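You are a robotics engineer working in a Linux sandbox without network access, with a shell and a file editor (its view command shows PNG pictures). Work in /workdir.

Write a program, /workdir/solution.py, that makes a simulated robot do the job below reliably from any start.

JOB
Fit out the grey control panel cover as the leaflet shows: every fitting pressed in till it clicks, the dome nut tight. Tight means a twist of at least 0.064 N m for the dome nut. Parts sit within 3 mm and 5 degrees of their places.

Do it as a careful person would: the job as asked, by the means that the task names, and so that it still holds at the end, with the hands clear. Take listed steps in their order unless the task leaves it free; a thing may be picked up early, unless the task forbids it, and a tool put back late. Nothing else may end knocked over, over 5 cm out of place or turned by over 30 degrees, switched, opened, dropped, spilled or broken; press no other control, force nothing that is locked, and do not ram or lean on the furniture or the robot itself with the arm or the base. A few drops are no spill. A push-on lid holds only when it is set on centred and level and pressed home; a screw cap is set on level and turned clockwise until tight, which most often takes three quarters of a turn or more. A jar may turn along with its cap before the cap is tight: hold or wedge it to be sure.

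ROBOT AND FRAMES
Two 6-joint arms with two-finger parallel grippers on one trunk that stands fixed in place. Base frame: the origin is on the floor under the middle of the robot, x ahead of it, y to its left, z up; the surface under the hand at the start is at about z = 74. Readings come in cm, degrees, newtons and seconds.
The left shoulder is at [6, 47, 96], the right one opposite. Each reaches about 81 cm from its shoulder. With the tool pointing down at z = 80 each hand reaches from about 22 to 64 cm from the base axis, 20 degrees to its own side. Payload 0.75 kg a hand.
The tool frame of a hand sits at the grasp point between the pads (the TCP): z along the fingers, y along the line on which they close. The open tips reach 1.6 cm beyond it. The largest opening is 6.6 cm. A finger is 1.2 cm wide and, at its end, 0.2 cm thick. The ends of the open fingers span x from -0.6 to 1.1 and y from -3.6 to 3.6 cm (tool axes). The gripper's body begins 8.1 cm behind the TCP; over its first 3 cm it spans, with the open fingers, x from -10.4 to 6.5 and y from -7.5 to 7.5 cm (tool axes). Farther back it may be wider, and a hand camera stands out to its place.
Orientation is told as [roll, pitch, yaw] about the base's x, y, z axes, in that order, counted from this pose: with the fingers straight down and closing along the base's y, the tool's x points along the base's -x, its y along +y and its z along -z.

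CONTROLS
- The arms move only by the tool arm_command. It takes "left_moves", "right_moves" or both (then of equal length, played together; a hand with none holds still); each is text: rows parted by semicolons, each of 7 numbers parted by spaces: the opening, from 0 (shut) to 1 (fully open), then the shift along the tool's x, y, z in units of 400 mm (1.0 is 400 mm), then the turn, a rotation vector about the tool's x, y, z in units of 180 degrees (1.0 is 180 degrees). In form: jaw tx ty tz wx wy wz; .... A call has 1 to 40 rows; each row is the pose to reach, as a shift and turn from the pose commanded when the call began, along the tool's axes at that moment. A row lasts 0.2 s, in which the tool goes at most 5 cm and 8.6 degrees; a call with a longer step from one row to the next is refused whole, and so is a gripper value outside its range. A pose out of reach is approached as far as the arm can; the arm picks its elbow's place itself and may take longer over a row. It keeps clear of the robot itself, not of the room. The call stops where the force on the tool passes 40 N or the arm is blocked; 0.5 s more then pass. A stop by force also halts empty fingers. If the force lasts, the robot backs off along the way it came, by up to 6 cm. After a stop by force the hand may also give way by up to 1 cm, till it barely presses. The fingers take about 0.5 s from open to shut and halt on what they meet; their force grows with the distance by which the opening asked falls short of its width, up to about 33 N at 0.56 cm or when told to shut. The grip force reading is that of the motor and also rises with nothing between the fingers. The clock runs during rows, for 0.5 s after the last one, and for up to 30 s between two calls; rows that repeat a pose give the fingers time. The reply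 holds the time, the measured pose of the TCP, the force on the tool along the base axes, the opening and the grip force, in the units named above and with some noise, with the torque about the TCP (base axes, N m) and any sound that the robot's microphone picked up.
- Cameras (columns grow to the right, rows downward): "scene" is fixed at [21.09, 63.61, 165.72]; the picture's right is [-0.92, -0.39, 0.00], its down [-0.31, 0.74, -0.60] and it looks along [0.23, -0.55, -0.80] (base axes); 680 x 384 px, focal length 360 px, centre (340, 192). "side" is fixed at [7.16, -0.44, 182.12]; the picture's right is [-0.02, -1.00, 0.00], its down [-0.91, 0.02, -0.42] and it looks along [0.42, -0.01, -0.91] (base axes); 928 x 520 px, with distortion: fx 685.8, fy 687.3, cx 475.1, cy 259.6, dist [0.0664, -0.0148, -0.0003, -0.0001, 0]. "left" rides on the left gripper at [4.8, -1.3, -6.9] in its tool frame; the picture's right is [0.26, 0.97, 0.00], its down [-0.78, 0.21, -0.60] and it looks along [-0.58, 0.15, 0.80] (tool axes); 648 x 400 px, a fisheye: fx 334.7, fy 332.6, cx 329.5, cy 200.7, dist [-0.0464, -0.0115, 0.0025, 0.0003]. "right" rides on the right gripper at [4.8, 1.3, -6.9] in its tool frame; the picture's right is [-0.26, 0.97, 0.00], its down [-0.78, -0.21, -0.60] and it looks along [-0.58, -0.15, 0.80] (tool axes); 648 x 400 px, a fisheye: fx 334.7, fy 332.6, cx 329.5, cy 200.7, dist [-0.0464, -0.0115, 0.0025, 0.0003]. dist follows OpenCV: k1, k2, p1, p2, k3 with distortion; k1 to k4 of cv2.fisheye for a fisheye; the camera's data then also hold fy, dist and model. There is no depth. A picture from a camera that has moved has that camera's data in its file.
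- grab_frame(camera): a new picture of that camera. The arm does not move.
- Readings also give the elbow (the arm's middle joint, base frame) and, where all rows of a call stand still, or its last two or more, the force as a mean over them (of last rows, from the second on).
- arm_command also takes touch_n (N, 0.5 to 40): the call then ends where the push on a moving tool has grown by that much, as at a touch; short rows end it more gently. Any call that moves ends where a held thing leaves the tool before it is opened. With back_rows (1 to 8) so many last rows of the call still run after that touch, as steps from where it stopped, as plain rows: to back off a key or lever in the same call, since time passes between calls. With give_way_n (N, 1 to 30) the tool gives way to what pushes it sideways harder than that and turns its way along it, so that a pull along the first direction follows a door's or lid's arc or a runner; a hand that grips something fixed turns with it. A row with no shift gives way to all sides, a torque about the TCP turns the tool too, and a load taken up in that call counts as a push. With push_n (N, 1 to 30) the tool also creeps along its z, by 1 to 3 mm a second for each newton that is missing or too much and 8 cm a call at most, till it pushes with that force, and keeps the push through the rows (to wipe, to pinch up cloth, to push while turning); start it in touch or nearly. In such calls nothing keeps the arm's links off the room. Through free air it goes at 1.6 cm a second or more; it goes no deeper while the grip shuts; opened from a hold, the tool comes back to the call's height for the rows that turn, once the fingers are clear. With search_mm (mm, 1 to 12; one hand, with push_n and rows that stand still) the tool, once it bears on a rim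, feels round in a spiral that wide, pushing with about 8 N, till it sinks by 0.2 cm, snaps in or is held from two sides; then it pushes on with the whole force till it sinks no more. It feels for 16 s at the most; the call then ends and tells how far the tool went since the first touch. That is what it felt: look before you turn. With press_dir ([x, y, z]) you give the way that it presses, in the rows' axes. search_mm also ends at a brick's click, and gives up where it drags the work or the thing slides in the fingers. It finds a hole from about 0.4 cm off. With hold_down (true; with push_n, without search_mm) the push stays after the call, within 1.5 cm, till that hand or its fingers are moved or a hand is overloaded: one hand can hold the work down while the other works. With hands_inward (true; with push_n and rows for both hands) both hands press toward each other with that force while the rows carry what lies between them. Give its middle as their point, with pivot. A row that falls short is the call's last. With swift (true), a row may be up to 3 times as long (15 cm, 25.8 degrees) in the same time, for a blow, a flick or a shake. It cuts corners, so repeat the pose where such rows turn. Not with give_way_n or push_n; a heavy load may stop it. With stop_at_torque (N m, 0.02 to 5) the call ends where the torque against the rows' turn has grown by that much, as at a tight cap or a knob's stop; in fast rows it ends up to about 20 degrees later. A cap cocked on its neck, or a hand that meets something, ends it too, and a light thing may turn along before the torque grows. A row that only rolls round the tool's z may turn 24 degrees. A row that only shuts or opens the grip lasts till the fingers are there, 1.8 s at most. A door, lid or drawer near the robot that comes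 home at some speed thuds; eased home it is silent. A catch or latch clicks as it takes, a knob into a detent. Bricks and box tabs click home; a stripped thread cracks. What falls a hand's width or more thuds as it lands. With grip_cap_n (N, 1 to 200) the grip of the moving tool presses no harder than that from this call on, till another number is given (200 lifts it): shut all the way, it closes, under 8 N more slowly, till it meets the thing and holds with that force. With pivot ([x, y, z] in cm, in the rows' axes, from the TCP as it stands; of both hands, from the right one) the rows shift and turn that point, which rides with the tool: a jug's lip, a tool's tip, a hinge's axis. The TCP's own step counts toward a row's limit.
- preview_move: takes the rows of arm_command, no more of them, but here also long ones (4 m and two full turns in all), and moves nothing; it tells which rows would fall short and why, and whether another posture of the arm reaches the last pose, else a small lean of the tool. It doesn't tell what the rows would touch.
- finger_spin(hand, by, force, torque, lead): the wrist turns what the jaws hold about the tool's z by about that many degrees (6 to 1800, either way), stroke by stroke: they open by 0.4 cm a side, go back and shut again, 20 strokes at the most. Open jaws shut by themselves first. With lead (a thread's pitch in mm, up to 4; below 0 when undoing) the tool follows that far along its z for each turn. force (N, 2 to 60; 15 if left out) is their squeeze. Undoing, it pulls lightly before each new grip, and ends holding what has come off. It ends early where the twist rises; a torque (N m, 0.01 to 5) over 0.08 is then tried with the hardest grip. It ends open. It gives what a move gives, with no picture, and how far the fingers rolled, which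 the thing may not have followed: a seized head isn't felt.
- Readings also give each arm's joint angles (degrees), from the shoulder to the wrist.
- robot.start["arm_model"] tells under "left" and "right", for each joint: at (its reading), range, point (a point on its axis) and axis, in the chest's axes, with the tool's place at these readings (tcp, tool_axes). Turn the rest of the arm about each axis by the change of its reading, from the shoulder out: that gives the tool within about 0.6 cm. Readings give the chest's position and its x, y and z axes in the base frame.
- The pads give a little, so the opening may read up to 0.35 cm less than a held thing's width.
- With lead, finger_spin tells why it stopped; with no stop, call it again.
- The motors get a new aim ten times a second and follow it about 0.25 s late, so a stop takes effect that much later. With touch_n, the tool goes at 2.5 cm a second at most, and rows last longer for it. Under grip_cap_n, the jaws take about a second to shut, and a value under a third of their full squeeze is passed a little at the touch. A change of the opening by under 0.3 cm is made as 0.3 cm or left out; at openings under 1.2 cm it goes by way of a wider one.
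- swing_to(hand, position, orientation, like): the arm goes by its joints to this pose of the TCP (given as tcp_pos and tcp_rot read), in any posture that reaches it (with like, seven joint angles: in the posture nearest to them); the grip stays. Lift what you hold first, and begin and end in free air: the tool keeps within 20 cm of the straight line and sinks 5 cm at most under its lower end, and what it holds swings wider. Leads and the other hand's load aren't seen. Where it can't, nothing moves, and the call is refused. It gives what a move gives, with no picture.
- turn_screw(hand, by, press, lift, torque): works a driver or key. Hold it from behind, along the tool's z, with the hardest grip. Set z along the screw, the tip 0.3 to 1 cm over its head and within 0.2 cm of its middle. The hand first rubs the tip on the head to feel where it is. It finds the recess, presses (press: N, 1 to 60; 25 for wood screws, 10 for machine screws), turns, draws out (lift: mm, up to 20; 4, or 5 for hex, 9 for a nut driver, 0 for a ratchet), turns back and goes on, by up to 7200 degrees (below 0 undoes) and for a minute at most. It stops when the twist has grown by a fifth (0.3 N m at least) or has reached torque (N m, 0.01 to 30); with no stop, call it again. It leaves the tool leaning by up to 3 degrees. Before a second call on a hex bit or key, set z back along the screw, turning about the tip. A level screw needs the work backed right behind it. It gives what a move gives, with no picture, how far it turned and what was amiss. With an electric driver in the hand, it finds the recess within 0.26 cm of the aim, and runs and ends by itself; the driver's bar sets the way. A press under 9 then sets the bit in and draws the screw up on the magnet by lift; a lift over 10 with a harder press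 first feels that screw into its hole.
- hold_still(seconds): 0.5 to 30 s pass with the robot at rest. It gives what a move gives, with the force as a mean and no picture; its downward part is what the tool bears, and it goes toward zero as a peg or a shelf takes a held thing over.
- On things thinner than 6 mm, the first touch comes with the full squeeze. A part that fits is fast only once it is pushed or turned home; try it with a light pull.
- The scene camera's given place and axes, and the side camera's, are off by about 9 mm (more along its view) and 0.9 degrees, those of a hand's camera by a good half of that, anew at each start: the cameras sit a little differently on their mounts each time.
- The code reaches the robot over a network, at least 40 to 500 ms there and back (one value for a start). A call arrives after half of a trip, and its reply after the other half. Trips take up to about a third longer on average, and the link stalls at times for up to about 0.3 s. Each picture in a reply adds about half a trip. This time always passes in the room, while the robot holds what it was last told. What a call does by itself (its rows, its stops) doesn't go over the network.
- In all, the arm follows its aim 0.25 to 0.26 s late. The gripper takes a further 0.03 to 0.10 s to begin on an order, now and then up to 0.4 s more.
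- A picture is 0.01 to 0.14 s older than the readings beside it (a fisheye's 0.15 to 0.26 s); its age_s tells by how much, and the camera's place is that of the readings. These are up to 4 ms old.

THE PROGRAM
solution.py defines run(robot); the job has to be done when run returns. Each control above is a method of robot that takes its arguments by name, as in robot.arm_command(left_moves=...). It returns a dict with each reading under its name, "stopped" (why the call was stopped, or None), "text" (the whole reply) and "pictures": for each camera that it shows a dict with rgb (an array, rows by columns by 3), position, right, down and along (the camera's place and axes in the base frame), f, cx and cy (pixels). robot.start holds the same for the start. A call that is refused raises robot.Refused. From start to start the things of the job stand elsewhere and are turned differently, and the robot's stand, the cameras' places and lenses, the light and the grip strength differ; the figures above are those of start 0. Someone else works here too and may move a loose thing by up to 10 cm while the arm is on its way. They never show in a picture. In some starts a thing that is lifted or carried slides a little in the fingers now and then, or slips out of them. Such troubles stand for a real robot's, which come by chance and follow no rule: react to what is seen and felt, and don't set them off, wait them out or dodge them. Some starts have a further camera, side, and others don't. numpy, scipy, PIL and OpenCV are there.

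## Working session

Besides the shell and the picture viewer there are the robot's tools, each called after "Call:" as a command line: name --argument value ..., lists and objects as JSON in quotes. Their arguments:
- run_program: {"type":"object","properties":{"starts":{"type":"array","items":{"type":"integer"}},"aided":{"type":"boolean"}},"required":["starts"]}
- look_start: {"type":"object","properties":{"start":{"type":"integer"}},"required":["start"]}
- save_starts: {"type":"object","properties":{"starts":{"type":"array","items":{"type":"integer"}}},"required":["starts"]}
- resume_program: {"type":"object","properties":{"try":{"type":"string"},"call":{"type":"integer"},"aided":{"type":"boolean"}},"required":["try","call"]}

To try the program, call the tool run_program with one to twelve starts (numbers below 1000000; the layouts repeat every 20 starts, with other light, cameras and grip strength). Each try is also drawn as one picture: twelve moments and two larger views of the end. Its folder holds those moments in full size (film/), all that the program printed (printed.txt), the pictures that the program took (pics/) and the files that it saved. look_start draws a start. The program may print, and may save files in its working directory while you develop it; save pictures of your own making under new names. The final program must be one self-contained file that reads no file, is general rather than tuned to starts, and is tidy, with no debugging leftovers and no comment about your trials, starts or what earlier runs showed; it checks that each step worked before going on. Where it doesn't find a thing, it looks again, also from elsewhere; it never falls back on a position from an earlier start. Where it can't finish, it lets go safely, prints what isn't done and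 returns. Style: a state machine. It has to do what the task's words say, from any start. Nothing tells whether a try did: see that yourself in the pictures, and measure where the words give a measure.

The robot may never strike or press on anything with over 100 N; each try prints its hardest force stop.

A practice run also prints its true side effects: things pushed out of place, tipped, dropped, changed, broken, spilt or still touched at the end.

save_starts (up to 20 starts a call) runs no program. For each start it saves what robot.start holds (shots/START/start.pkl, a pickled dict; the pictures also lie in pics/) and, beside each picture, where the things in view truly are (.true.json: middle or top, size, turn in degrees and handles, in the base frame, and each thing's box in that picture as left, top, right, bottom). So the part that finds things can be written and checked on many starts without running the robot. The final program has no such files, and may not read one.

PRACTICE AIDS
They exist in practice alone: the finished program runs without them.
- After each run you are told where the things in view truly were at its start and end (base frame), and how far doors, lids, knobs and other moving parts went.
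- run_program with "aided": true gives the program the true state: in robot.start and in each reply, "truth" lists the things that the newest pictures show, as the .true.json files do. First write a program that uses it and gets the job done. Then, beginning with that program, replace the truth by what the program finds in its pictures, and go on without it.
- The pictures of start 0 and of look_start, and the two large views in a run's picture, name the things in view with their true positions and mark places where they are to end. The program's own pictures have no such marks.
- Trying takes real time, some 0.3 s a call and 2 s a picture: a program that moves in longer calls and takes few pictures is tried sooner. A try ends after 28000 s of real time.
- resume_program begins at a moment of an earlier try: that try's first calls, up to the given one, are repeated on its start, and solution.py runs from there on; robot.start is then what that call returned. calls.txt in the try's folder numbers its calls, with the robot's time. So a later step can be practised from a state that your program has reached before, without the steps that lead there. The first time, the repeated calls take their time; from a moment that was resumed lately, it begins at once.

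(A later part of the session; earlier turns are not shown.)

```bash
cd /workdir; cat src/b_model.py src/e_kit.py src/f_bench.py
```

```text
# ------------------------------------------------------------------ shapes
# A fitting's frame lies in the middle of the face that it rests on, with z up
# and x as on its board. Boards and cover have theirs on their top face.

COLOURS = {
    "table": (124, 143, 116), "finger": (42, 38, 34), "cover": (215, 195, 175), "dark": (35, 22, 12),
    "board": (196, 150, 105), "board side": (99, 77, 56), "glass": (53, 71, 64), "green": (70, 143, 63),
    "black": (70, 61, 57), "black side": (38, 29, 23), "white": (283, 278, 264), "white side": (181, 154, 129),
    "steel": (279, 254, 227), "steel side": (149, 126, 103), "grey": (119, 112, 108), "grey side": (64, 56, 51),
    "orange": (265, 156, 67), "orange side": (137, 61, 11), "blue": (93, 124, 190), "blue side": (39, 43, 60),
    "teal": (69, 166, 159), "teal side": (48, 89, 78), "yellow": (269, 211, 43), "yellow side": (170, 120, 9),
    "red": (202, 53, 41), "chrome side": (190, 165, 140), "cover side": (128, 116, 104),
}

Patch = namedtuple("Patch", "shapes colour trust", defaults=(1.0,))


def disc(z, radius, corners=28):
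    angles = np.linspace(0, 2 * np.pi, corners, endpoint=False)
    radius *= 1.004 if corners > 8 else 1.0
    return np.column_stack([radius * np.cos(angles), radius * np.sin(angles), np.full(corners, float(z))])


def oblong(z, half_x, half_y, corner=0.0):
    points = []
    for quarter, (sx, sy) in enumerate(((1, 1), (-1, 1), (-1, -1), (1, -1))):
        for a in np.linspace(0, np.pi / 2, 1 if corner == 0 else 3 if corner < 0.5 else 5) + quarter * np.pi / 2:
            points.append((sx * (half_x - corner) + corner * np.cos(a), sy * (half_y - corner) + corner * np.sin(a), z))
    return np.array(points, float)


def at_height(points, z):
    return points * (1, 1, 0) + (0, 0, z)


def block(top, base, colour, trust=1.0):
    return [Patch([np.vstack([top, at_height(top, base)])], colour + " side", 0.7 * trust), Patch([top], colour, trust)]


def pillow(half, base, top, bevel, colour):
    """A box (two half sizes) or a cylinder (one) with rounded edges."""
    rings = []
    for angle in np.radians([0, 45, 90]):
        inset, rise = bevel * (1 - math.cos(angle)), bevel * (1 - math.sin(angle))
        sizes = [size - inset for size in half]
        rings += [disc(z, *sizes) if len(half) == 1 else oblong(z, *sizes, bevel - inset + 1e-3)
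                  for z in (top - rise, base + rise)]
    return [Patch([np.vstack(rings)], colour + " side"), Patch([rings[2]], colour, 0.4)]


def dome(radius, base, shoulder, top, colour):
    rings = [disc(shoulder + (top - shoulder) * math.sin(a), radius * math.cos(a)) for a in np.radians([0, 20, 40, 60, 78])]
    return [Patch([np.vstack([disc(base, radius)] + rings)], colour)]


def bore(top, base, colour="dark"):
    return [Patch([top, at_height(top, base)], colour)]


def placed(patches, pose):
    return [p._replace(shapes=[apply(pose, s) for s in p.shapes]) for p in patches]


def lamp(colour):
    return block(disc(0.25, 1.05), 0, "chrome", 0.0)[:1] + dome(0.935, 0.26, 0.965, 1.645, colour)


LOOKS = {
    "rivet": pillow((0.8,), 0, 1.0, 0.11, "blue"),
    "grille": pillow((2.03, 2.835), 0, 1.0, 0.23, "white")
    + [Patch([oblong(1.03, 0.15, 2.19) + (0.597 * k, 0, 0)], "dark", 0.5) for k in range(-2, 3)],
    "grommet": block(disc(1.0, 1.35), 0, "black") + [Patch([disc(1.0, 0.595)], "dark", 0.5)],
    "red lamp": lamp("red"), "yellow lamp": lamp("yellow"), "green lamp": lamp("green"),
    "key": pillow((1.21, 1.61), 0, 0.99, 0.19, "black") + pillow((0.77, 1.165), 0.88, 1.37, 0.19, "orange"),
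    "gland": pillow((1.31, 1.31), 0, 1.0, 0.2, "grey") + block(disc(1.84, 0.8), 1.0, "grey", 0.5)
    + [Patch([disc(1.84, 0.365)], "dark", 0.5)],
    "collar": block(disc(0.9, 2.19), 0, "yellow") + [Patch([disc(0.9, 0.935)], "yellow side")]
    + bore(disc(0.9, 0.935), -0.8),
    "bezel": block(oblong(0.98, 2.785, 4.485), 0, "black") + bore(oblong(0.98, 1.625, 3.335), -1.05, "board side"),
    "nut": [Patch([np.vstack([disc(0, 1.365, 6), disc(1.23, 1.365, 6)])], "steel side", 0.7)]
    + block(disc(1.81, 1.155), 1.23, "steel") + [Patch([disc(1.81, 0.39)], "board side")],
    "stop button": dome(1.575, 0.44, 1.5, 1.85, "red"),
    "window": pillow((2.135, 3.805), 0, 0.975, 0.22, "teal") + [Patch([oblong(1.0, 1.505, 3.21)], "glass")],
}

BOARDS = {side: placed(block(oblong(0, 12.18, 10.48, 0.8), -2, "board", 0.5), shift(-7.51, y))
          for side, y in (("left", 6.0), ("right", -6.0))}
COVER = oblong(0, 10.27, 17.3, 1.7)

# The fittings in the leaflet's order: step, kind, board, place on it, place in the cover.
KIT = (
    (2, "rivet", "left", (-17.3, -1.0), (7.8, 14.8)), (2, "rivet", "left", (-17.5, 4.0), (-7.8, 14.8)),
    (2, "rivet", "right", (-17.3, 1.0), (7.8, -14.8)), (2, "rivet", "right", (-17.3, -4.0), (-7.8, -14.8)),
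    (3, "grille", "left", (0.0, 0.0), (5.3, 9.5)), (3, "grommet", "left", (-7.0, 11.0), (0.0, 13.5)),
    (3, "grille", "right", (0.0, 0.0), (5.3, -9.5)), (3, "grommet", "right", (-7.0, -4.5), (0.0, -13.5)),
    (4, "red lamp", "right", (-7.0, 1.5), (-0.6, 4.5)), (4, "green lamp", "left", (-7.0, 4.0), (-0.6, -4.5)),
    (4, "yellow lamp", "left", (-7.0, -1.5), (-0.6, 0.0)),
    (5, "key", "left", (-12.3, -0.5), (-6.2, 2.6)), (5, "key", "right", (-12.3, 0.5), (-6.2, -2.6)),
    (6, "gland", "left", (-12.7, 6.0), (-5.2, 9.0)), (6, "bezel", "left", (0.0, 10.5), (5.3, 0.0)),
    (6, "collar", "right", (-8.0, -12.2), (-5.2, -9.0)),
    (7, "nut", "left", (-15.0, 12.2), (-5.2, 9.0)), (7, "stop button", "right", (-15.5, -11.5), (-5.2, -9.0)),
    (7, "window", "right", (0.0, -11.0), (5.3, 0.0)),
)
HOLES = {
    "rivet": disc(0, 0.405), "grille": oblong(0, 1.58, 2.43), "grommet": disc(0, 0.98), "red lamp": disc(0, 0.79),
    "yellow lamp": disc(0, 0.79), "green lamp": disc(0, 0.79), "key": oblong(0, 0.88, 1.28),
    "gland": oblong(0, 0.925, 0.925), "bezel": oblong(0, 2.19, 3.92), "collar": disc(0, 1.38),
    "stop button": disc(0, 0.935), "window": oblong(0, 1.625, 3.2),
}


def hole(kind):
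    return [Patch([HOLES[kind]], "cover side", 0.8)] + bore(HOLES[kind], -0.39)


def peg(kind, length):
    """The part of a fitting that goes into its hole."""
    rim = HOLES[kind]
    inward = np.sign(rim) if len(rim) == 4 else rim / np.linalg.norm(rim[0])
    colour = "black side" if "lamp" in kind or kind == "stop button" else LOOKS[kind][0].colour
    return [Patch([np.vstack([at_height(rim - inset * inward, z) for inset, z in (
        (0.055, 0.3), (0.055, 0.12 - length), (0.17, -length))])], colour)]


FINGERTIP = np.array([0.28, 0.0, 1.62])      # middle of the fingers' ends, in the tool's frame


def fingers(opening):
    """Both fingers in the tool's frame: a wedge, its round knuckle and its root."""
    wedge = [(x, y, 1.62) for x in (0.78, -0.22) for y in (0.0, 0.17)]
    wedge += [(1.93, 0.62, -4.09), (1.82, 2.47, -3.65), (-3.31, 0.85, -6.93), (-3.31, 2.8, -6.93),
              (1.24, 0.8, -6.13), (1.24, 2.8, -6.13)]
    knuckle = [(1.62 + 1.08 * math.cos(a), y, -5.02 + 1.08 * math.sin(a))
               for a in np.radians([-60, -30, 0, 20, 40, 60, 80, 180]) for y in (0.75, 2.53)]
    root = [(x, y, z) for x, z in ((1.85, -6.1), (-2.1, -5.9), (-2.3, -9.0), (1.85, -8.0)) for y in (0.9, 3.5)]
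    return [Patch([(np.array(points) + (0, opening / 2, 0)) * (1, side, 1)], "finger", trust)
            for side in (1, -1) for points, trust in ((wedge, 1.0), (knuckle, 0.3), (root, 0.0))]
# ---------------------------------------------------------------- fittings

# Half sizes where the fingers take a fitting (one for a round one), its height, the length of its peg,
# and how far from its middle two fingertips can press on it.
Size = namedtuple("Size", "half height peg rim")
SIZES = {
    "rivet": Size((0.8,), 1.0, 1.3, 0.1), "grommet": Size((1.35,), 1.0, 0.9, 0.95),
    "collar": Size((2.2,), 0.9, 0.8, 1.55), "red lamp": Size((0.95,), 1.6, 1.2, 0.35),
    "yellow lamp": Size((0.95,), 1.6, 1.2, 0.35), "green lamp": Size((0.95,), 1.6, 1.2, 0.35),
    "stop button": Size((1.6,), 1.8, 1.3, 0.5), "key": Size((1.2, 1.6), 1.3, 1.35, 0.3),
    "gland": Size((1.3, 1.3), 1.9, 1.2, 0.55), "grille": Size((2.0, 2.8), 1.0, 1.0, 0.9),
    "bezel": Size((2.8, 4.5), 1.0, 1.0, 2.2), "window": Size((2.1, 3.75), 0.7, 1.35, 0.9),
    "nut": Size((1.37, 1.19), 1.8, 0.0, 0.0),
}
STANDS_ON = {"nut": "gland", "stop button": "collar", "window": "bezel"}
SEAT_HEIGHT = {"nut": 0.95, "stop button": 0.9, "window": 1.0}


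class Fitting:
    def __init__(self, step, kind, board, pocket, hole):
        self.step, self.kind, self.size, self.looks = step, kind, SIZES[kind], LOOKS[kind]
        self.carrier, self.pose = board, shift(*pocket)      # what it is on, and where on that
        self.seat = shift(*hole, SEAT_HEIGHT.get(kind, 0.0))
        self.whole = (peg(kind, self.size.peg) if self.size.peg else []) + self.looks
        self.round = len(self.size.half) == 1
        self.done = False
        self.failures = 0


# The hand's heading and lean in the fitting's frame, where its tips are, how wide the thing is there, a cost.
Grasp = namedtuple("Grasp", "heading lean tip width cost")


def grasps(part):
    """The ways to take an upright fitting. A round one may be turned at will."""
    half = part.size.half
    for lean in range(-35, 41, 5):
        height = 0.2 + 0.5 * abs(math.sin(math.radians(lean))) + (0.35 if part.kind == "stop button" else 0.0)
        if part.kind == "collar":
            for heading in range(0, 360, 10):
                yield Grasp(heading, lean, (0, 0, height), 2 * half[0], 0.0)
        elif part.round:
            yield Grasp(0, lean, (0, 0, height), 2 * half[0], 0.0)
        elif part.kind == "nut":
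            for heading in range(0, 360, 60) if lean == 0 else ():
                yield Grasp(heading, 0, turn(2, heading) @ (FINGERTIP[0], 0, 0.3), 2 * half[1], 0.0)
        elif part.kind == "bezel":
            for (heading, ahead), end in itertools.product(((0, 1), (180, -1)), (1, -1)):
                yield Grasp(heading, lean, (ahead * lean / 75, end * 3.835, height), 1.29, 0.0)
        elif part.kind == "window":
            for heading, along in itertools.product((90, 270), (0, 1.3, -1.3, 2.4, -2.4)):
                yield Grasp(heading, lean, (0, along, height), 2 * half[0], along ** 2 / 3)
        else:
            for heading, across in ((0, 1), (90, 0), (180, 1), (270, 0)):
                yield Grasp(heading, lean, (0, 0, height), 2 * half[across], 0.3 * half[across])


def hand_on(pose, grasp):
    return pose @ leaning(grasp.heading, grasp.lean, grasp.tip)


def strain(side, pose):
    """How awkward a tool pose is for an arm; infinite beyond its reach."""
    q, reach = backward(side, pose), stretch(side, pose)
    if reach > 59.6 or q[4] < 12 or abs(q[5]) > 163 or abs(q[3]) > 110:
        return math.inf
    outward, lever, _ = turn(2, -q[0]) @ pose[:3, 2] * HAND
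    lean = math.degrees(math.acos(-pose[2, 2]))
    return ((max(reach - 55, 0) / 2) ** 2 + (max(25 - q[4], 0) / 8) ** 2 + (lever / 5) ** 2 + (lean / 20) ** 2
            + (min(outward, 0) / 3) ** 2)


def turns(part):
    """The turns about its own axis with which a fitting may be seated."""
    period = {"gland": 90, "nut": 60, "collar": 360}.get(part.kind, 10 if part.round else 360)
    return [level(0, 0, 0, yaw) for yaw in range(0, 360, period)]


Plan = namedtuple("Plan", "cost side grasp source target")


def plan_move(part, sides, source, target):
    """The easiest arm and grasp to take a fitting from one pose to another.
    `source` and `target` of the plan are the turns to give those poses."""
    best = Plan(math.inf, None, None, None, None)
    for side, grasp in itertools.product(sides, grasps(part)):
        ends = []
        for pose, choices in ((source, turns(part) if part.round else [np.eye(4)]), (target, turns(part))):
            hands = [hand_on(pose @ choice, grasp) for choice in choices]
            ends.append([(cost, backward(side, hand)[5], choice) for hand, choice in zip(hands, choices)
                         if (cost := strain(side, hand)) < 30])
        for first, second in itertools.product(*ends):
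            cost = (grasp.cost + (min(grasp.lean + 15, 0) / 7) ** 2 + first[0] + second[0]
                    + (abs(first[1] - second[1]) + abs(first[1])) / 200)
            if cost < best.cost:
                best = Plan(cost, side, grasp, first[2], second[2])
    return best


def plan_push(part, sides, seat):
    """The easiest arm and grasp to press on a fitting with both fingertips."""
    best = Plan(math.inf, None, None, np.eye(4), np.eye(4))
    for side, heading, lean in itertools.product(sides, range(0, 360, 10), range(-35, 36, 5)):
        width = 2 * part.size.rim / (max(abs(math.sin(math.radians(heading))), 0.1) if part.kind == "bezel" else 1)
        low_corner = turn(2, heading)[:, 0] * 0.5 * math.copysign(min(abs(lean) / 10, 1), lean)
        grasp = Grasp(heading, lean, low_corner + (0, 0, part.size.height + 0.5 * abs(math.sin(math.radians(lean)))),
                      max(width - 0.2, 0.0), 0.0)
        hand = hand_on(seat, grasp)
        cost = strain(side, hand) + (max(stretch(side, hand) - 53, 0) / 2) ** 2 + abs(backward(side, hand)[5]) / 60
        if width < 6.0 and cost < best.cost:
            best = best._replace(cost=cost, side=side, grasp=grasp)
    return best
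# --------------------------------------------------------------- the bench

TABLE, BOARD_TOP, COVER_TOP = 74.0, 76.2, 79.25
OUTWARD = {"left": 1, "right": -1}


class View:
    """A picture from a hand's camera, with that hand's fingers masked."""

    def __init__(self, robot, arm):
        self.picture = Picture(robot.grab_frame(camera=arm.side)["pictures"][arm.side])
        self.arm, self.hand = arm, arm.pose
        self.masks = [] if arm.mount is None else silhouettes(self.picture, fingers(arm.opening), arm.mount, 3)

    @property
    def camera(self):
        return self.hand @ inverse(self.arm.mount)


class Bench:
    """What is known of the work: where the boards, the cover and the fittings are."""

    def __init__(self, robot):
        self.robot, self.survey = robot, Survey()
        self.arms = {side: Arm(robot, side, self.survey) for side in ("left", "right")}
        self.parts = [Fitting(*entry) for entry in KIT]

    def on(self, carrier):
        return [part for part in self.parts if part.carrier == carrier]

    def where(self, part):
        return part.pose if part.carrier == "table" else self.survey.place(part.carrier) @ part.pose

    def bodies(self, carrier, eye):
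        """A board or the cover and the fittings on it, the farthest from the eye first."""
        base = BOARDS.get(carrier) or [Patch([COVER], "cover", 0.2 if eye[2] > 18 else 0.0)] + [
            patch for part in self.parts if part.kind not in STANDS_ON for patch in placed(hole(part.kind), part.seat)]
        parts = sorted(self.on(carrier), key=lambda p: (p.pose[2, 3] > 0.5, -math.dist(p.pose[:2, 3], eye[:2])))
        return [(base, np.eye(4))] + [(part.looks, part.pose) for part in parts], parts

    def calibrate(self, view):
        """Finds how the camera sits on its hand from the outlines of the fingers."""
        arm, best = view.arm, (0.0, None)
        given = inverse(view.picture.pose) @ arm.reading
        for depth in (0.0, 0.8, -0.8, 1.6, -1.6):
            guess = shift(z=depth) @ given
            motion, _, drawing = fit(view.picture, [(fingers(arm.opening), guess)], [0], np.eye(4),
                                     (0.4, 0.4, 0.6, 0.4, 0.4, 0.4), reaches=(14, 10, 7, 5, 3, 2), coarse=True)
            best = max(best, (drawing.score, motion @ guess), key=lambda entry: entry[0])
            if best[0] > 0.85:
                break
        if best[0] > 0.7:
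            arm.mount = best[1]
            view.masks = silhouettes(view.picture, fingers(arm.opening), arm.mount, 3)
        return best[0] > 0.7

    def search(self, view, carrier):
        """Seeks a board or the cover anywhere in a picture, and notes its rough place."""
        if carrier == "cover":
            height, x, y, yaws = COVER_TOP, (30, 72), (-25, 35), range(-20, 21, 5)
        else:
            height, x, y, yaws = BOARD_TOP, (20, 90), sorted((0, 70 * OUTWARD[carrier])), range(-60, 61, 5)
        bodies, _ = self.bodies(carrier, np.zeros(3))
        top = TopView(view.picture, view.camera, height, view.masks, x=x, y=y)
        x, y, yaw = top.find([p for patches, pose in bodies for p in placed(patches, pose)], yaws)
        return level(x, y, height, yaw)

    def measure(self, view, carrier, guess=None, masks=(), focus=None):
        """The pose of a board or the cover as this view shows it, or None.
        The survey learns from it. A guess stands for a thing that is not yet known."""
        arm, to_camera = view.arm, inverse(view.camera)
        if guess is None:
            pose, spread = self.survey.place(carrier), 1.5 * self.survey.spread(arm, carrier)
            pivot = shift(*apply(view.hand, FINGERTIP))
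        else:
            pose, spread = guess, np.array([1.0, 1.0, 1.2, 3.0, 3.0, 3.0])
            pivot = shift(*apply(guess, (-7, 6 * OUTWARD[carrier], 0) if carrier in BOARDS else (0, 0, 0)))
        bodies, _ = self.bodies(carrier, apply(inverse(pose), view.camera[:3, 3]))
        bodies = [(patches, to_camera @ pose @ own) for patches, own in bodies]
        for coarse in (spread[:3].max() > 0.3, True):
            motion, covariance, drawing = fit(view.picture, bodies, range(len(bodies)), to_camera @ pivot, spread,
                                              list(view.masks) + list(masks), coarse=coarse,
                                              focus=None if focus is None else apply(to_camera @ pose, focus))
            view.drawing = drawing
            if drawing.score > 0.6:
                break
            spread = np.maximum(2 * spread, (0.6, 0.6, 0.6, 1.5, 1.5, 1.5))
        else:
            return None
        seen = inverse(arm.mount) @ motion @ to_camera @ pose
        if guess is not None:
            self.survey.locate(carrier, (*guess[:3, 3], yaw_of(guess)), (5.0, 5.0, 0.3, 10.0))
            arms = np.cross(pivot[:3, 3] - apply(view.hand, FINGERTIP), np.eye(3)).T * math.pi / 180
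            carry = np.block([[np.eye(3), arms], [np.zeros((3, 3)), np.eye(3)]])
            covariance = carry @ covariance @ carry.T
        self.survey.loosen(carrier, 0.04)
        view.surprise = self.survey.surprise(arm, carrier, seen, covariance)
        if view.surprise > 6:
            self.survey.loosen(carrier, 2.0)
            if self.survey.surprise(arm, carrier, seen, covariance) > 6:
                return None
        self.survey.update(arm, carrier, seen, covariance)
        view.hand = arm.pose
        return view.hand @ seen

    def refine(self, view, part, base, spread, coarse=False):
        """Fits one fitting alone, on a board or the cover whose pose is known.
        Returns its pose and how well it matched."""
        to_camera = inverse(view.camera)
        bodies, parts = self.bodies(part.carrier, apply(inverse(base), view.camera[:3, 3]))
        bodies = [(patches, to_camera @ base @ own) for patches, own in bodies]
        index = 1 + parts.index(part)
        motion, _, view.drawing = fit(view.picture, bodies, [index], bodies[index][1], spread, view.masks,
                                      reaches=(6, 4, 3, 2), coarse=coarse)
        return view.camera @ motion @ bodies[index][1], view.drawing.score

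    def in_hand(self, view, part, spread):
        """Fits the held fitting. Returns its pose in the hand and how well it matched."""
        mount = view.arm.mount
        motion, _, view.drawing = fit(view.picture, [(part.whole, mount @ part.pose)], [0], mount @ shift(*FINGERTIP),
                                      spread, view.masks, reaches=(6, 4, 3, 2), coarse=True, alone=True)
        return inverse(mount) @ motion @ mount @ part.pose, view.drawing.score

    def loose(self, view, part, spread):
        """Fits a fitting that is on nothing known. Returns its pose and how well it matched."""
        pose = inverse(view.camera) @ part.pose
        pivot = inverse(view.camera) @ shift(*part.pose[:3, 3])
        motion, _, view.drawing = fit(view.picture, [(part.whole, pose)], [0], pivot, spread, view.masks,
                                      reaches=(6, 4, 3, 2), coarse=True, alone=True)
        return view.camera @ motion @ pose, view.drawing.score
```

```bash
cd /workdir; cat src/c_vision.py; cat lib.py drv.py rec.py rp.py
```

```text
# ------------------------------------------------------------------ vision
# A body is a list of convex patches with a pose in the camera's frame. Its
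# outlines are drawn, the matching colour steps are sought across them in the
# picture, and the pose is bent until both agree.

HIDDEN = -1                                  # label of pixels that tell nothing


class Picture:
    def __init__(self, data):
        self.data = data
        self.rgb = data["rgb"].astype(np.float32)
        self.height, self.width = self.rgb.shape[:2]
        axes = np.column_stack([data["right"], data["down"], data["along"]])
        self.pose = frame(Rotation.from_matrix(axes).as_matrix(), data["position"])
        self.fisheye = data.get("model") == "fisheye"
        self.focal = np.array([data["f"], data.get("fy", data["f"])])
        self.centre = np.array([data["cx"], data["cy"]]) - 0.5
        self.gain = np.ones(3)               # colour cast and exposure
        self._blurred = {}

    def blurred(self, sigma):
        if sigma not in self._blurred:
            self._blurred[sigma] = cv2.GaussianBlur(self.rgb, (0, 0), sigma)
        return self._blurred[sigma]

    def project(self, points):
        """Pixels of points given in the camera's frame."""
        xy, z = points[..., :2], points[..., 2]
        k = self.data.get("dist")
        if self.fisheye:
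            r = np.maximum(np.hypot(xy[..., 0], xy[..., 1]), 1e-9)
            a = np.minimum(np.arctan2(r, z), 1.9)
            a2 = a * a
            xy = xy * (a * (1 + a2 * (k[0] + a2 * (k[1] + a2 * (k[2] + a2 * k[3])))) / r)[..., None]
        else:
            xy = xy / np.maximum(z, 1.0)[..., None]
            if k is not None:
                r2 = np.minimum((xy * xy).sum(-1), 1.5)
                xy = xy * (1 + r2 * (k[0] + r2 * (k[1] + r2 * k[4])))[..., None]
        return self.centre + self.focal * xy

    def hidden(self, masks):
        """The pixels under the masks: polygons, each with a margin (px)."""
        covered = np.zeros((self.height, self.width), np.uint8)
        for polygon, margin in masks:
            polygon = np.round(polygon * 8).astype(np.int32)
            cv2.fillPoly(covered, [polygon], 1, shift=3)
            cv2.polylines(covered, [polygon], True, 1, 2 * margin + 1, shift=3)
        return covered > 0

    def inside(self, pixels, margin=3):
        ok = ((pixels >= margin) & (pixels <= (self.width - 1 - margin, self.height - 1 - margin))).all(-1)
        if self.fisheye:
            ok &= np.linalg.norm(pixels - self.centre, axis=-1) < 0.98 * self.focal[0]
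        return ok


def sample(image, pixels):
    pixels = pixels.astype(np.float32)
    return cv2.remap(image, pixels[..., 0], pixels[..., 1], cv2.INTER_LINEAR,
                     borderMode=cv2.BORDER_REPLICATE)


def outline(points, eye, spacing):
    """Points along the outline of a convex patch as seen from the eye, with
    the two corners and the fraction that each is interpolated from."""
    rays = points - eye
    flat = rays[:, :2] / np.maximum(np.abs(rays[:, 2:]), 0.05)
    first = cv2.convexHull(flat.astype(np.float32), returnPoints=False)[:, 0]
    second = np.roll(first, -1)
    unit = rays / np.linalg.norm(rays, axis=1)[:, None]
    count = np.ceil(np.linalg.norm(unit[second] - unit[first], axis=1) / spacing).astype(int).clip(1)
    side = np.repeat(np.arange(len(first)), count)
    fraction = (np.arange(len(side)) - (np.cumsum(count) - count)[side]) / count[side]
    return first[side], second[side], fraction


class Drawing:
    """The bodies as the camera should see them: a label for each pixel and
    points along each visible edge. Later bodies cover earlier ones."""

    def __init__(self, picture, bodies, masks=(), alone=False, spacing=5.0):
        """Edges of bodies drawn `alone` are told by their own colour only, whatever lies behind."""
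        self.picture, self.labels = picture, np.zeros((picture.height, picture.width), np.int16)
        self.alone = alone
        self.patches, self.owners = [Patch(None, "table")], [-1]
        rims = []
        for index, (patches, pose) in enumerate(bodies):
            eye = inverse(pose)[:3, 3]
            for patch in patches:
                label, fills = len(self.patches), []
                self.patches.append(patch)
                self.owners.append(index)
                for number, points in enumerate(patch.shapes):
                    i, j, f = outline(points, eye, spacing / picture.focal[0])
                    rim = points[i] + (points[j] - points[i]) * f[:, None]
                    pixels = picture.project(apply(pose, rim))
                    fills.append(np.round(pixels * 8).astype(np.int32))
                    twin = rim + (patch.shapes[-1 - number] - points)[0]       # a bore's other end
                    beyond = picture.project(apply(pose, twin)) - pixels if len(patch.shapes) > 1 else 0 * pixels
                    rims.append((np.full(len(i), label), rim, pixels, beyond, np.full(len(i), patch.trust * 0.4 ** number),
                                 np.column_stack([np.full(len(i), number), i, j, f])))  # dev
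                self._fill(fills, label)
        self.labels[picture.hidden(masks)] = HIDDEN
        self._find_edges(rims)

    def _fill(self, polygons, label):
        """Paints where all the polygons overlap: a bore shows its depth only
        where both of its ends line up."""
        if len(polygons) == 1:
            cv2.fillPoly(self.labels, polygons, label, shift=3)
            return
        count = np.zeros(self.labels.shape, np.uint8)
        for polygon in polygons:
            count += cv2.fillPoly(np.zeros_like(count), [polygon], 1, shift=3)
        self.labels[count == len(polygons)] = label

    def label_at(self, pixels):
        at = np.round(pixels).astype(int)
        return self.labels[at[:, 1].clip(0, self.picture.height - 1), at[:, 0].clip(0, self.picture.width - 1)]

    def _find_edges(self, rims):
        label, _, start, beyond, trust = (np.concatenate([r[k] for r in rims]) for k in range(5))
        along = np.concatenate([np.roll(r[2], -1, 0) - r[2] for r in rims])
        middle = np.concatenate([(r[1] + np.roll(r[1], -1, 0)) / 2 for r in rims])
        centre = np.concatenate([np.broadcast_to(r[2].mean(0), r[2].shape) for r in rims])
        source = np.concatenate([r[5] for r in rims])  # dev
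        pixels = start + along / 2
        length = np.linalg.norm(along, axis=1)
        normal = along[:, ::-1] * (1, -1) / np.maximum(length, 1e-6)[:, None]
        normal *= np.sign(((pixels - centre) * normal).sum(1))[:, None]
        inner, outer = self.label_at(pixels - 1.7 * normal), self.label_at(pixels + 1.7 * normal)
        self.colours = np.array([COLOURS[p.colour] for p in self.patches], np.float32)
        step = self.colours[label] - self.colours[outer]
        trust = trust * np.minimum(length / 5.0, 1.0) * ((beyond * normal).sum(1) >= 0)
        hues = np.array([p.colour.split()[0] for p in self.patches])
        distinct = (hues[label] != hues[outer]) if self.alone else np.linalg.norm(step, axis=1) > 28
        keep = ((inner == label) & (outer != label) & (outer != HIDDEN) & (outer < label) & (trust > 0)
                & (self.label_at(pixels + 4 * normal) != HIDDEN)
                & distinct & self.picture.inside(pixels))
        self.points, self.pixels, self.normal = middle[keep], pixels[keep], normal[keep]
        self.label, self.step, self.trust = label[keep], step[keep], trust[keep]
        self.owner = np.array(self.owners)[self.label]
        self.source, self.outer = source[keep], outer[keep]  # dev

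    def learn_colours(self):
        """Takes each patch's colour from the picture, shade included."""
        for label in np.unique(self.label):
            seen = self.picture.rgb[self.labels == label]
            if len(seen) > 30:
                self.colours[label] = np.median(seen, axis=0) / self.picture.gain

    def contrast(self, inner, outer, index):
        """How much the colours met just inside and outside of edge points look like those edges."""
        if self.alone:
            own = self.colours[self.label[index]][:, None]
            near, far = (np.linalg.norm(rgb - own, axis=2) for rgb in (inner, outer))
            scale = 0.5 * np.linalg.norm(own, axis=2) + 25
            return np.linalg.norm(inner - outer, axis=2) / scale / (1 + (near / (0.7 * far + 0.3 * scale)) ** 4)
        size = np.linalg.norm(self.step[index], axis=1)[:, None]
        slope = np.einsum("nkc,nc->nk", inner - outer, self.step[index] / size)
        agree = slope / (np.linalg.norm(inner - outer, axis=2) + 3.0)
        return np.clip(slope / size, 0, None) * np.clip(agree, 0, 1) ** 2

    def seek(self, reach):
        """How far outward of each edge point the picture shows the expected
        colour step (px), and how clearly (0 to 1)."""
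        offsets = np.arange(-reach - 2, reach + 2.01, 0.5)
        if not len(self.pixels):
            return np.zeros(0), np.zeros(0)
        line = self.pixels[:, None] + offsets[None, :, None] * self.normal[:, None]
        values = sample(self.picture.blurred(0.6), line) / self.picture.gain
        score = self.contrast(values[:, :-4], values[:, 4:], slice(None))
        offsets = offsets[2:-2]
        peak = (score[:, 1:-1] >= score[:, :-2]) & (score[:, 1:-1] > score[:, 2:])
        merit = np.minimum(score[:, 1:-1], 0.5) * peak * (1 - 0.5 * (offsets[1:-1] / (reach + 1)) ** 2)
        best = merit.argmax(1) + 1
        rows = np.arange(len(best))
        a, b, c = score[rows, best - 1], score[rows, best], score[rows, best + 1]
        found = offsets[best] + 0.25 * np.clip((a - c) / np.minimum(a - 2 * b + c, -1e-6), -1, 1)
        inner, outer = values[rows, best].sum(1), values[rows, best + 4].sum(1)
        found -= 0.5 * (inner - outer) / (inner + outer + 20)        # blur makes bright faces look larger
        clarity = np.clip((b - 0.06) / 0.2, 0, 1) * (merit[rows, best - 1] > 0)
        return found, clarity

    def search(self, pivot, spread):
        """The twist about the pivot that lays the chosen edges best on the
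        picture. Each small group of edge points scores every shift nearby;
        twists drawn at random, ever nearer the best, collect those scores."""
        index = np.flatnonzero(self.chosen)
        index = index[::1 + len(index) // 450]
        cell = np.floor(self.pixels[index] / 70).astype(int) @ (1, 100)
        _, group = np.unique(cell, return_inverse=True)
        member = (group == np.arange(group.max() + 1)[:, None]).astype(np.float32)
        middles = member @ self.seen[index] / member.sum(1)[:, None]
        across = [pixel_jacobian(self.picture, middles, np.array(d, float), pivot) for d in ((1, 0), (0, 1))]
        size_px = np.median(np.linalg.norm(np.hstack(across) * np.tile(spread, 2), axis=1))
        pitch = 2 if size_px < 12 else 3 if size_px < 30 else 4
        half = int(np.clip(2.2 * size_px / pitch, 5, 22))
        image = self.picture.blurred(0.5 * pitch) / self.picture.gain.astype(np.float32)
        grid = np.arange(-half, half + 1) * pitch
        at = self.pixels[index, None] + np.stack(np.meshgrid(grid, grid), -1).reshape(-1, 2)
        span = 0.8 * pitch * self.normal[index, None]
        score = self.contrast(sample(image, at - span), sample(image, at + span), index)
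        score = np.minimum(score / 0.42, 1) * self.picture.inside(at, 0)
        maps = ((member * self.trust[index]) @ score).reshape(-1, len(grid), len(grid)).astype(np.float32)
        rng = np.random.default_rng(0)
        best, rows = np.zeros((1, 6)), np.arange(len(maps))
        for blur, scatter, count in ((1.6, 1.0, 30000), (1.0, 0.35, 15000), (0.6, 0.15, 6000), (0.3, 0.06, 3000)):
            soft = np.pad([cv2.GaussianBlur(m, (0, 0), blur) for m in maps], ((0, 0), (1, 1), (1, 1)))
            twists = np.vstack([best, best[rng.integers(len(best), size=count)]
                                + rng.normal(size=(count, 6)) * scatter * np.asarray(spread)])
            u, v = ((twists @ j.T / pitch + half + 1.5).astype(int).clip(0, 2 * half + 2) for j in across)
            total = soft[rows, v, u].sum(1) * (1 - 0.008 * ((twists / spread) ** 2).sum(1))
            best = twists[np.argsort(-total)[:40]]
        return best[0]

    def measure_gain(self):
        """Sets the picture's colour gain from its large, plain faces."""
        labels = self.labels[::6, ::6]
        plain = np.array([p.colour in ("cover", "board") for p in self.patches] + [False])[labels]
        if plain.sum() > 40:
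            ratio = self.picture.rgb[::6, ::6][plain] / self.colours[labels[plain]]
            self.picture.gain = np.clip(np.median(ratio, axis=0), 0.4, 1.6)


def pixel_jacobian(picture, points, normal, pivot):
    """How far each point moves along its normal (px) for a small twist about
    the pivot frame; the points and the pivot are in the camera's frame."""
    base = picture.project(points)
    slope = np.stack([((picture.project(points + 1e-3 * axis) - base) * normal).sum(1) * 1e3
                      for axis in pivot[:3, :3].T], 1)
    local = apply(inverse(pivot), points)
    return np.hstack([slope, np.cross(local, slope) * math.pi / 180])


def fit(picture, bodies, moving, pivot, spread, masks=(), reaches=(10, 5, 3, 2), coarse=False, alone=False, focus=None):
    """Moves the bodies numbered in `moving` as one until they match the picture.

    `spread` is how far they are thought to be off, as a twist about `pivot`.
    Returns the motion (camera frame), the covariance of that twist and
    the final drawing, whose `score` is the share of their edges that was confirmed.
    """
    motion, weight = np.eye(4), np.diag(1 / np.asarray(spread, float) ** 2)
    information = weight

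    def draw():
        moved = [(p, motion @ pose if i in moving else pose) for i, (p, pose) in enumerate(bodies)]
        result = Drawing(picture, moved, masks, alone)
        if alone:
            result.learn_colours()
        result.chosen = np.isin(result.owner, moving)
        poses = np.array([pose for _, pose in moved])[result.owner]
        result.seen = np.einsum("nij,nj->ni", poses[:, :3, :3], result.points) + poses[:, :3, 3]
        if focus is not None:
            result.trust *= 0.25 + 3.0 / (1 + (np.linalg.norm(result.seen - focus, axis=1) / 3.0) ** 3)
        return result

    def solve(jacobian, offset, trust, scale):
        prior = to_twist(inverse(pivot) @ motion @ pivot)
        twist = np.zeros(6)
        for soften in (4.0, 2.0, 1.0, 1.0):
            w = trust / (1 + ((offset - jacobian @ twist) / (scale * soften)) ** 2) ** 2
            normal_matrix = (jacobian.T * w) @ jacobian / 4.0 + weight
            twist = np.linalg.solve(normal_matrix, (jacobian.T * w) @ offset / 4.0 - weight @ prior)
        return pivot @ from_twist(prior + twist) @ inverse(pivot), normal_matrix

    drawing = draw()
    drawing.measure_gain()
    if coarse and drawing.chosen.sum() > 8:
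        motion = pivot @ from_twist(drawing.search(pivot, spread)) @ inverse(pivot)
        drawing = draw()
        drawing.measure_gain()
    for reach in reaches:
        use = drawing.chosen
        if use.sum() > 5:
            offset, clarity = drawing.seek(reach)
            jacobian = pixel_jacobian(picture, drawing.seen[use], drawing.normal[use], pivot)
            motion, information = solve(jacobian, offset[use], (drawing.trust * clarity)[use], 0.7 + 0.25 * reach)
            drawing = draw()
    drawing.offset, drawing.clarity = drawing.seek(3)
    drawing.matched = (np.abs(drawing.offset) < 1.6) & (drawing.clarity > 0.3)
    trust = drawing.trust * drawing.chosen
    drawing.score = (trust * drawing.matched).sum() / (trust.sum() + 1.0)
    return motion, np.linalg.inv(information), drawing


def silhouettes(picture, patches, pose, margin):
    """Masks that hide a body, given in the camera's frame, from a fit."""
    masks = []
    for patch in patches:
        points = apply(pose, patch.shapes[0])
        i, j, f = outline(points, np.zeros(3), 0.03)
        masks.append((picture.project(points[i] + (points[j] - points[i]) * f[:, None]), margin))
    return masks


def tint(rgb):
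    """Hue and brightness, scaled so that a step of 1 is a clear difference."""
    rgb = np.maximum(rgb, 0) + 6.0
    total = rgb.sum(-1, keepdims=True)
    return np.concatenate([rgb / total / 0.05, np.log(total) / 0.45], -1).astype(np.float32)


class TopView:
    """A picture laid on a level plane: rows run along x and columns along y."""

    def __init__(self, picture, camera, height, masks=(), pitch=0.4, x=(20, 90), y=(-60, 65)):
        self.corner, self.pitch = np.array([x[0], y[0]], float), pitch
        xs, ys = np.meshgrid(np.arange(*x, pitch), np.arange(*y, pitch), indexing="ij")
        points = apply(inverse(camera), np.stack([xs, ys, np.full_like(xs, height)], -1))
        pixels = picture.project(points)
        hidden = picture.hidden(masks).astype(np.float32)
        self.valid = picture.inside(pixels) & (points[..., 2] > 1) & (sample(hidden, pixels) == 0)
        self.rgb = sample(picture.blurred(1.0), pixels)
        green = self.valid & (self.rgb[..., 1] > 1.04 * self.rgb[..., [0, 2]].max(-1))
        if green.sum() > 50:
            self.rgb /= np.median(self.rgb[green], axis=0) / COLOURS["table"]

    def find(self, patches, yaws, radius=26.0):
        """Where a body's colours match best: x, y, yaw."""
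        half = int(radius / self.pitch)
        names = sorted({p.colour for p in patches if "side" not in p.colour})
        seen = tint(self.rgb)
        evidence = [(np.exp(-0.5 * ((seen - tint(np.array(COLOURS[n]))) ** 2).sum(-1) / 1.7) - 0.3) * self.valid
                    for n in names]
        size = [cv2.getOptimalDFTSize(n + 2 * half) for n in self.valid.shape]
        spectra = [np.fft.rfft2(e, size) for e in evidence]
        best = (-np.inf,)
        for yaw in yaws:
            labels = np.full((2 * half + 1,) * 2, -1, np.int16)
            for patch in patches:
                if patch.colour in names:
                    flat = half - apply(level(0, 0, 0, yaw), patch.shapes[0])[:, 1::-1] / self.pitch
                    hull = cv2.convexHull(np.round(flat * 8).astype(np.int32))
                    cv2.fillPoly(labels, [hull], names.index(patch.colour), shift=3)
            areas = [labels == i for i in range(len(names))]
            total = sum(s * np.fft.rfft2(a / math.sqrt(a.sum() + 20), size) for s, a in zip(spectra, areas))
            score = np.fft.irfft2(total, size)[half:half + self.valid.shape[0], half:half + self.valid.shape[1]]
            at = np.unravel_index(score.argmax(), score.shape)
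            best = max(best, (score[at], *(self.corner + self.pitch * np.array(at)), yaw))
        return best[1:]
import os; os.environ["OMP_NUM_THREADS"]="1"
import itertools, math, numpy as np, cv2, glob, pickle, json, time, sys
from collections import namedtuple
from scipy.spatial.transform import Rotation
np.set_printoptions(precision=2,suppress=True,linewidth=200)
for _f in sorted(glob.glob('/workdir/src/[a-z]_*.py')): exec(compile(open(_f).read(),_f,'exec'))
from mont import mont
def overlay(dr,scale=1.5):
    im=cv2.resize(dr.picture.data['rgb'][:,:,::-1],None,fx=scale,fy=scale,interpolation=cv2.INTER_CUBIC).copy()
    m=getattr(dr,'matched',np.ones(len(dr.pixels),bool))
    for p,ok in zip(dr.pixels,m): cv2.circle(im,tuple(np.round(((p+.5)*scale-.5)*8).astype(int)),8,(0,255,0) if ok else (0,0,255),-1,cv2.LINE_AA,3)
    return im
cv2.setNumThreads(1)
# development driver: runs the state machine with logging
import lib
from rec import *
def drive(robot,setup=None,resume=None,hook=None):
    R=Rec(robot); lib.note=R.say; lib.sketch=R.show
    try:
        if resume:
            job,name=R.load(resume); state=getattr(job,name)
            for a in job.bench.arms.values(): a.read(robot.start)
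        else: job=Job(R); state=job.survey
        if setup: state=setup(job,R) or state
        while state:
            R.say('== '+state.__name__); R.keep((job,state.__name__),'_'+state.__name__)
            if hook: state=hook(job,R,state) or state
            state=state()
    except Exception: R.say(traceback.format_exc()); print('crashed')
    R.close()
def start_no(): return int(os.getcwd().split('start')[-1])
def show(job,R):
    b,part,arm=job.bench,job.part,job.arm
    o=OUTWARD[arm.side]; other=b.arms['right' if o>0 else 'left']
    lift=arm.line(arm.pose,shift(z=part.size.peg+.6)@arm.pose,.5)
    H=leaning(180-o*50,0,(38,o*2,92))
    if job.plan.grasp.heading==0 and job.plan.grasp.lean>0 and part.round and False: H=leaning(-o*50,15,(38,o*2,92))
    cands=[leaning(h-o*50,job.plan.grasp.lean*1.0,(38,o*2,92)) for h in (0,180)]
    H=min(cands,key=lambda H:strain(arm.side,H)); arm.travel(H,path=lift,height=90)
    P=(arm.pose@part.pose)[:3,3]; az=o*55; d=np.array([math.cos(math.radians(az)),math.sin(math.radians(az)),0])
    other.jaw=FULL_OPENING
    other.travel(leaning(180+az,-50,P-d*(4.5+max(part.size.half))+(0,0,-3.0)),height=88)
    v=View(R,other); pickle.dump((v.picture.data,inverse(v.camera)@arm.pose@part.pose,part.kind,inverse(v.camera)@arm.pose,arm.opening),open('show_%s.pkl'%part.kind.replace(' ','_'),'wb'))
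    other.move(shift(*(-d*8))@other.pose,3); job.park(other.side)
# development recorder
from lib import *
import os, traceback
class Rec:
    def __init__(s,robot,base=0):
        s._r=robot; s.start=robot.start; s.Refused=robot.Refused; s.n=base; s.f=open('dev.txt','a',buffering=1); s.t=robot.start['time_s']; s.w0=time.time(); s.hist=[]
    def say(s,*a): print('   ',*a,file=s.f)
    def __getattr__(s,name):
        if name.startswith('_'): raise AttributeError(name)
        def call(**kw):
            rep=getattr(s._r,name)(**kw); s.n+=1
            s.t=rep.get('time_s',s.t)
            opts={k:v for k,v in kw.items() if not k.endswith('_moves')}
            line='#%d t=%.1f w=%.0f %s %s'%(s.n,s.t,time.time()-s.w0,name,opts or '')
            hs=[k[:-6] for k in kw if k.endswith('_moves')]+([kw['hand']] if 'hand' in kw else [])
            for h in hs:
                line+=' %s rows %d p%s F%s w%.2f g%.0f'%(h[0],kw.get(h+'_moves','').count(';')+1,rep[h+'_tcp_pos'],rep.get(h+'_mean force',rep[h+'_ft_force']),rep[h+'_gripper_width'],rep[h+'_grasp_force'])
            if rep.get('stopped'): line+=' STOP '+str(rep['stopped'])
            if name!='grab_frame':
                for l in rep['text'].split('\n'):
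                    if l.strip() and not l.startswith(('left_','right_','time_s','chest','left joints','right joints')): line+='\n      >> '+l[:300]
            print(line,file=s.f)
            s.hist.append((s.n,name,kw,{k:v for k,v in rep.items() if k!='pictures'}))
            return rep
        return call
    def show(s,view,tag): 
        os.makedirs('ov',exist_ok=True); cv2.imwrite('ov/%03d_%s.jpg'%(s.n,tag),overlay(view.drawing,1.5),[1,88])
    def keep(s,obj,tag=''):
        os.makedirs('st',exist_ok=True)
        class P(pickle.Pickler):
            def persistent_id(self,o): return 'robot' if o is s else None
        with open('st/%03d%s.pkl'%(s.n,tag),'wb') as f: P(f).dump(obj)
    def load(s,path):
        class U(pickle.Unpickler):
            def persistent_load(self,i): return s
        s.n=int(os.path.basename(path)[:-4].split('_')[0])
        return U(open(path,'rb')).load()
    def close(s): pickle.dump(s.hist,open('hist.pkl','wb'))
# replay helpers
from lib import *
import functools
class U(pickle.Unpickler):
    def persistent_load(self,i): return None
@functools.lru_cache(None)
def hist(run): return {n:(name,kw,rep) for n,name,kw,rep in pickle.load(open('runs/%s/hist.pkl'%run,'rb'))}
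@functools.lru_cache(None)
def picmap(run):
    files=[f for f in sorted(glob.glob('runs/%s/pics/*.png'%run),key=lambda f:int(os.path.basename(f).split('_')[0])) if not os.path.basename(f).startswith('000')]
    calls=[n for n,(name,kw,rep) in hist(run).items() if name=='grab_frame']
    assert len(files)==len(calls),(len(files),len(calls))
    return dict(zip(calls,files))
def picdata(run,n):
    f=picmap(run)[n]; d=json.load(open(f[:-4]+'.json')); d['rgb']=cv2.imread(f)[:,:,::-1].copy(); return d
class Fake:
    def __init__(s,run,n): s.run,s.n=run,n
    def grab_frame(s,camera): return {'pictures':{camera:picdata(s.run,s.n)}}
def states(run,name): return sorted((int(os.path.basename(f).split('_')[0]),f) for f in glob.glob('runs/%s/st/*_%s.pkl'%(run,name)))
def load(f):
    job=U(open(f,'rb')).load()[0]
    for p in job.bench.parts:
        fresh=Fitting(p.step,p.kind,'left',(0,0),p.seat[:2,3]); p.looks,p.whole,p.size=fresh.looks,fresh.whole,fresh.size
    return job
def crop(im,x,y,w=80,h=60,s=6):
    x=int(np.clip(x,w//2,im.shape[1]-w//2)); y=int(np.clip(y,h//2,im.shape[0]-h//2))
    return cv2.resize(im[y-h//2:y+h//2,x-w//2:x+w//2],None,fx=s,fy=s,interpolation=cv2.INTER_CUBIC)
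def grid(ims,cols,out='v/a.png'):
    ims=list(ims)+[np.zeros_like(ims[0])]*(-len(ims)%cols)
    cv2.imwrite(out,np.vstack([np.hstack(ims[i:i+cols]) for i in range(0,len(ims),cols)]))
```

```bash
cd /workdir; cat lg.sh lb.sh; grep -h RESULT runs/016_start0/dev.txt | tr '\n' ';' ; echo; grep -n "PLAN nut" runs/016_start0/dev.txt; awk '/PLAN nut/{f=1} f{print}' runs/016_start0/dev.txt | cut -c1-220 | head -70
```

```text
#!/bin/bash
# compact log: lg.sh run [from-call]
sed -e 's/np.float64//g; s/arm_command//; s/grab_frame.*/pic/; s/  */ /g; s/\([0-9]\.[0-9][0-9]\)[0-9]\{4,\}/\1/g; s/\[ /[/g; s/ w=[0-9]*//' runs/$1/dev.txt | grep -v -e 'stops so far' -e '>> stopped' | awk -v from=${2:-0} -v to=${3:-99999} '/^#/{n=substr($1,2)+0} n>=from && n<=to' | cut -c1-${W:-200}
#!/bin/bash
# brief log: notes only, each with the number of the last call
./lg.sh "$@" | grep -v -e '^ ==' -e '^ board 0.[6-9]' -e '^ slip' -e '^ down' -e '^ home' -e 'heard: snap' -e '^ calib' -e '^ cover 0.[7-9]' | sed 's/Grasp(heading=//; s/, tip=.*width=/ w/; s/, cost.*skew=/ sk/' | awk '/^#/{n=$1; if ($0 ~ /STOP|finger_spin/) print; next} {print n $0}'
    RESULT rivet True 1 ['snap'];    RESULT rivet True 1 ['snap'];    RESULT rivet True 7 ['snap'];    RESULT rivet True 1 ['snap'];    RESULT grille True 1 ['snap'];    RESULT grommet False 9 [];    RESULT pushed grommet True;    RESULT grille True 3 ['snap'];    RESULT grommet False 1 [];    RESULT pushed grommet True;    RESULT green lamp True 1 ['snap'];    RESULT yellow lamp True 1 ['snap'];    RESULT red lamp False 1 [];    RESULT pushed red lamp True;    RESULT key True 11 ['snap'];    RESULT GIVE UP key left hand 2.29;    RESULT gland True 1 ['snap'];    RESULT bezel False 4 [];    RESULT pushed bezel True;    RESULT collar True 2 [];    RESULT stop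 button True 1 ['snap'];    RESULT window False 1 [];    RESULT pushed window True;
1032:    PLAN nut left 0.1 Grasp(heading=180, lean=0, tip=array([-0.28,  0.  ,  0.3 ]), width=2.38, cost=0.0) 
    PLAN nut left 0.1 Grasp(heading=180, lean=0, tip=array([-0.28,  0.  ,  0.3 ]), width=2.38, cost=0.0) 
    == approach
#413 t=972.5 w=874 arm_command  l rows 28 p[43.54, 48.02, 80.95] F[1.7, -0.15, 4.4] w3.78 g0
#414 t=972.5 w=875 grab_frame {'camera': 'left'}
    left 0.83 surprise 1.1
    part 0.69 off [-0.03  0.02 -0.04 -0.1   0.31 -0.02] miss [ 0.09 -0.38 -0.03 -0.97 -0.42  0.1 ]
#415 t=974.5 w=876 arm_command  l rows 2 p[43.3, 48.32, 80.27] F[-3.4, -0.1, 2.5] w3.78 g0
#416 t=976.1 w=877 arm_command  l rows 4 p[43.44, 48.41, 78.21] F[2.0, -0.5, 3.9] w3.78 g0
    down [ 0.01 -0.05  0.05]
    == grasp
#417 t=977.8 w=878 arm_command {'grip_cap_n': 20} l rows 2 p[43.29, 48.42, 78.07] F[-0.71, 0.24, 3.98] w2.60 g18
    opening 2.6 for 2.38
    slip [-0.15  0.03 -0.09  0.04 -0.11  0.29]
    == carry
#418 t=984.9 w=883 arm_command  l rows 31 p[47.88, 13.65, 83.81] F[1.56, -1.28, 3.95] w2.60 g17
    == aim
#419 t=984.9 w=885 grab_frame {'camera': 'left'}
    cover 0.81 surprise 1.9
    held 0.66 slid [-0.08  0.01 -0.03 -0.05 -0.12  0.  ]
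    vs survey [-0.07 -0.02 -0.02 -0.49 -0.23  0.13] off [ 0.05  0.1   1.53  0.96  0.33 -0.58]
    == screw
#420 t=986.9 w=886 arm_command  l rows 2 p[47.87, 13.56, 83.37] F[16.9, -12.4, -3.9] w2.60 g18
    above [ 0.03 -0.03  1.07  0.27 -0.05  0.13]
#421 t=989.2 w=889 arm_command  l rows 7 p[47.9, 13.66, 82.85] F[1.5, -0.9, 9.0] w2.60 g18
    landed [0.04 0.06 0.55 0.17 0.03 0.07] [ 1.5 -0.9  9. ]
#422 t=994.9 w=896 arm_command {'stop_at_torque': 0.13} l rows 24 p[47.98, 13.69, 82.72] F[5.5, -3.3, 10.3] w2.60 g19
    turned 240 [-0.11 -0.05  0.41] [ 5.5 -3.3 10.3] [0.2, 0.12, -0.02] 2.6
#423 t=996.1 w=898 arm_command  l rows 2 p[47.97, 13.7, 82.75] F[12.0, -9.2, 2.0] w2.60 g18
#424 t=997.6 w=899 arm_command  l rows 2 p[47.98, 13.71, 82.75] F[6.52, -5.22, -0.08] w3.80 g0
    Traceback (most recent call last):
  File "/workdir/drv.py", line 15, in drive
    state=state()
  File "/workdir/src/g_job.py", line 334, in screw
    arm.send([arm.aim - ROLL * 300] * 2)
    ~~~~~~~~^^^^^^^^^^^^^^^^^^^^^^^^^^^^
  File "/workdir/src/d_arms.py", line 117, in send
    reply = self.robot.arm_command(**{self.side + "_moves": ";".join(rows)}, **options)
  File "/workdir/rec.py", line 11, in call
    rep=getattr(s._r,name)(**kw); s.n+=1
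           ~~~~~~~~~~~~^^
Refused: row 1 steps farther than a row can; nothing moved
```

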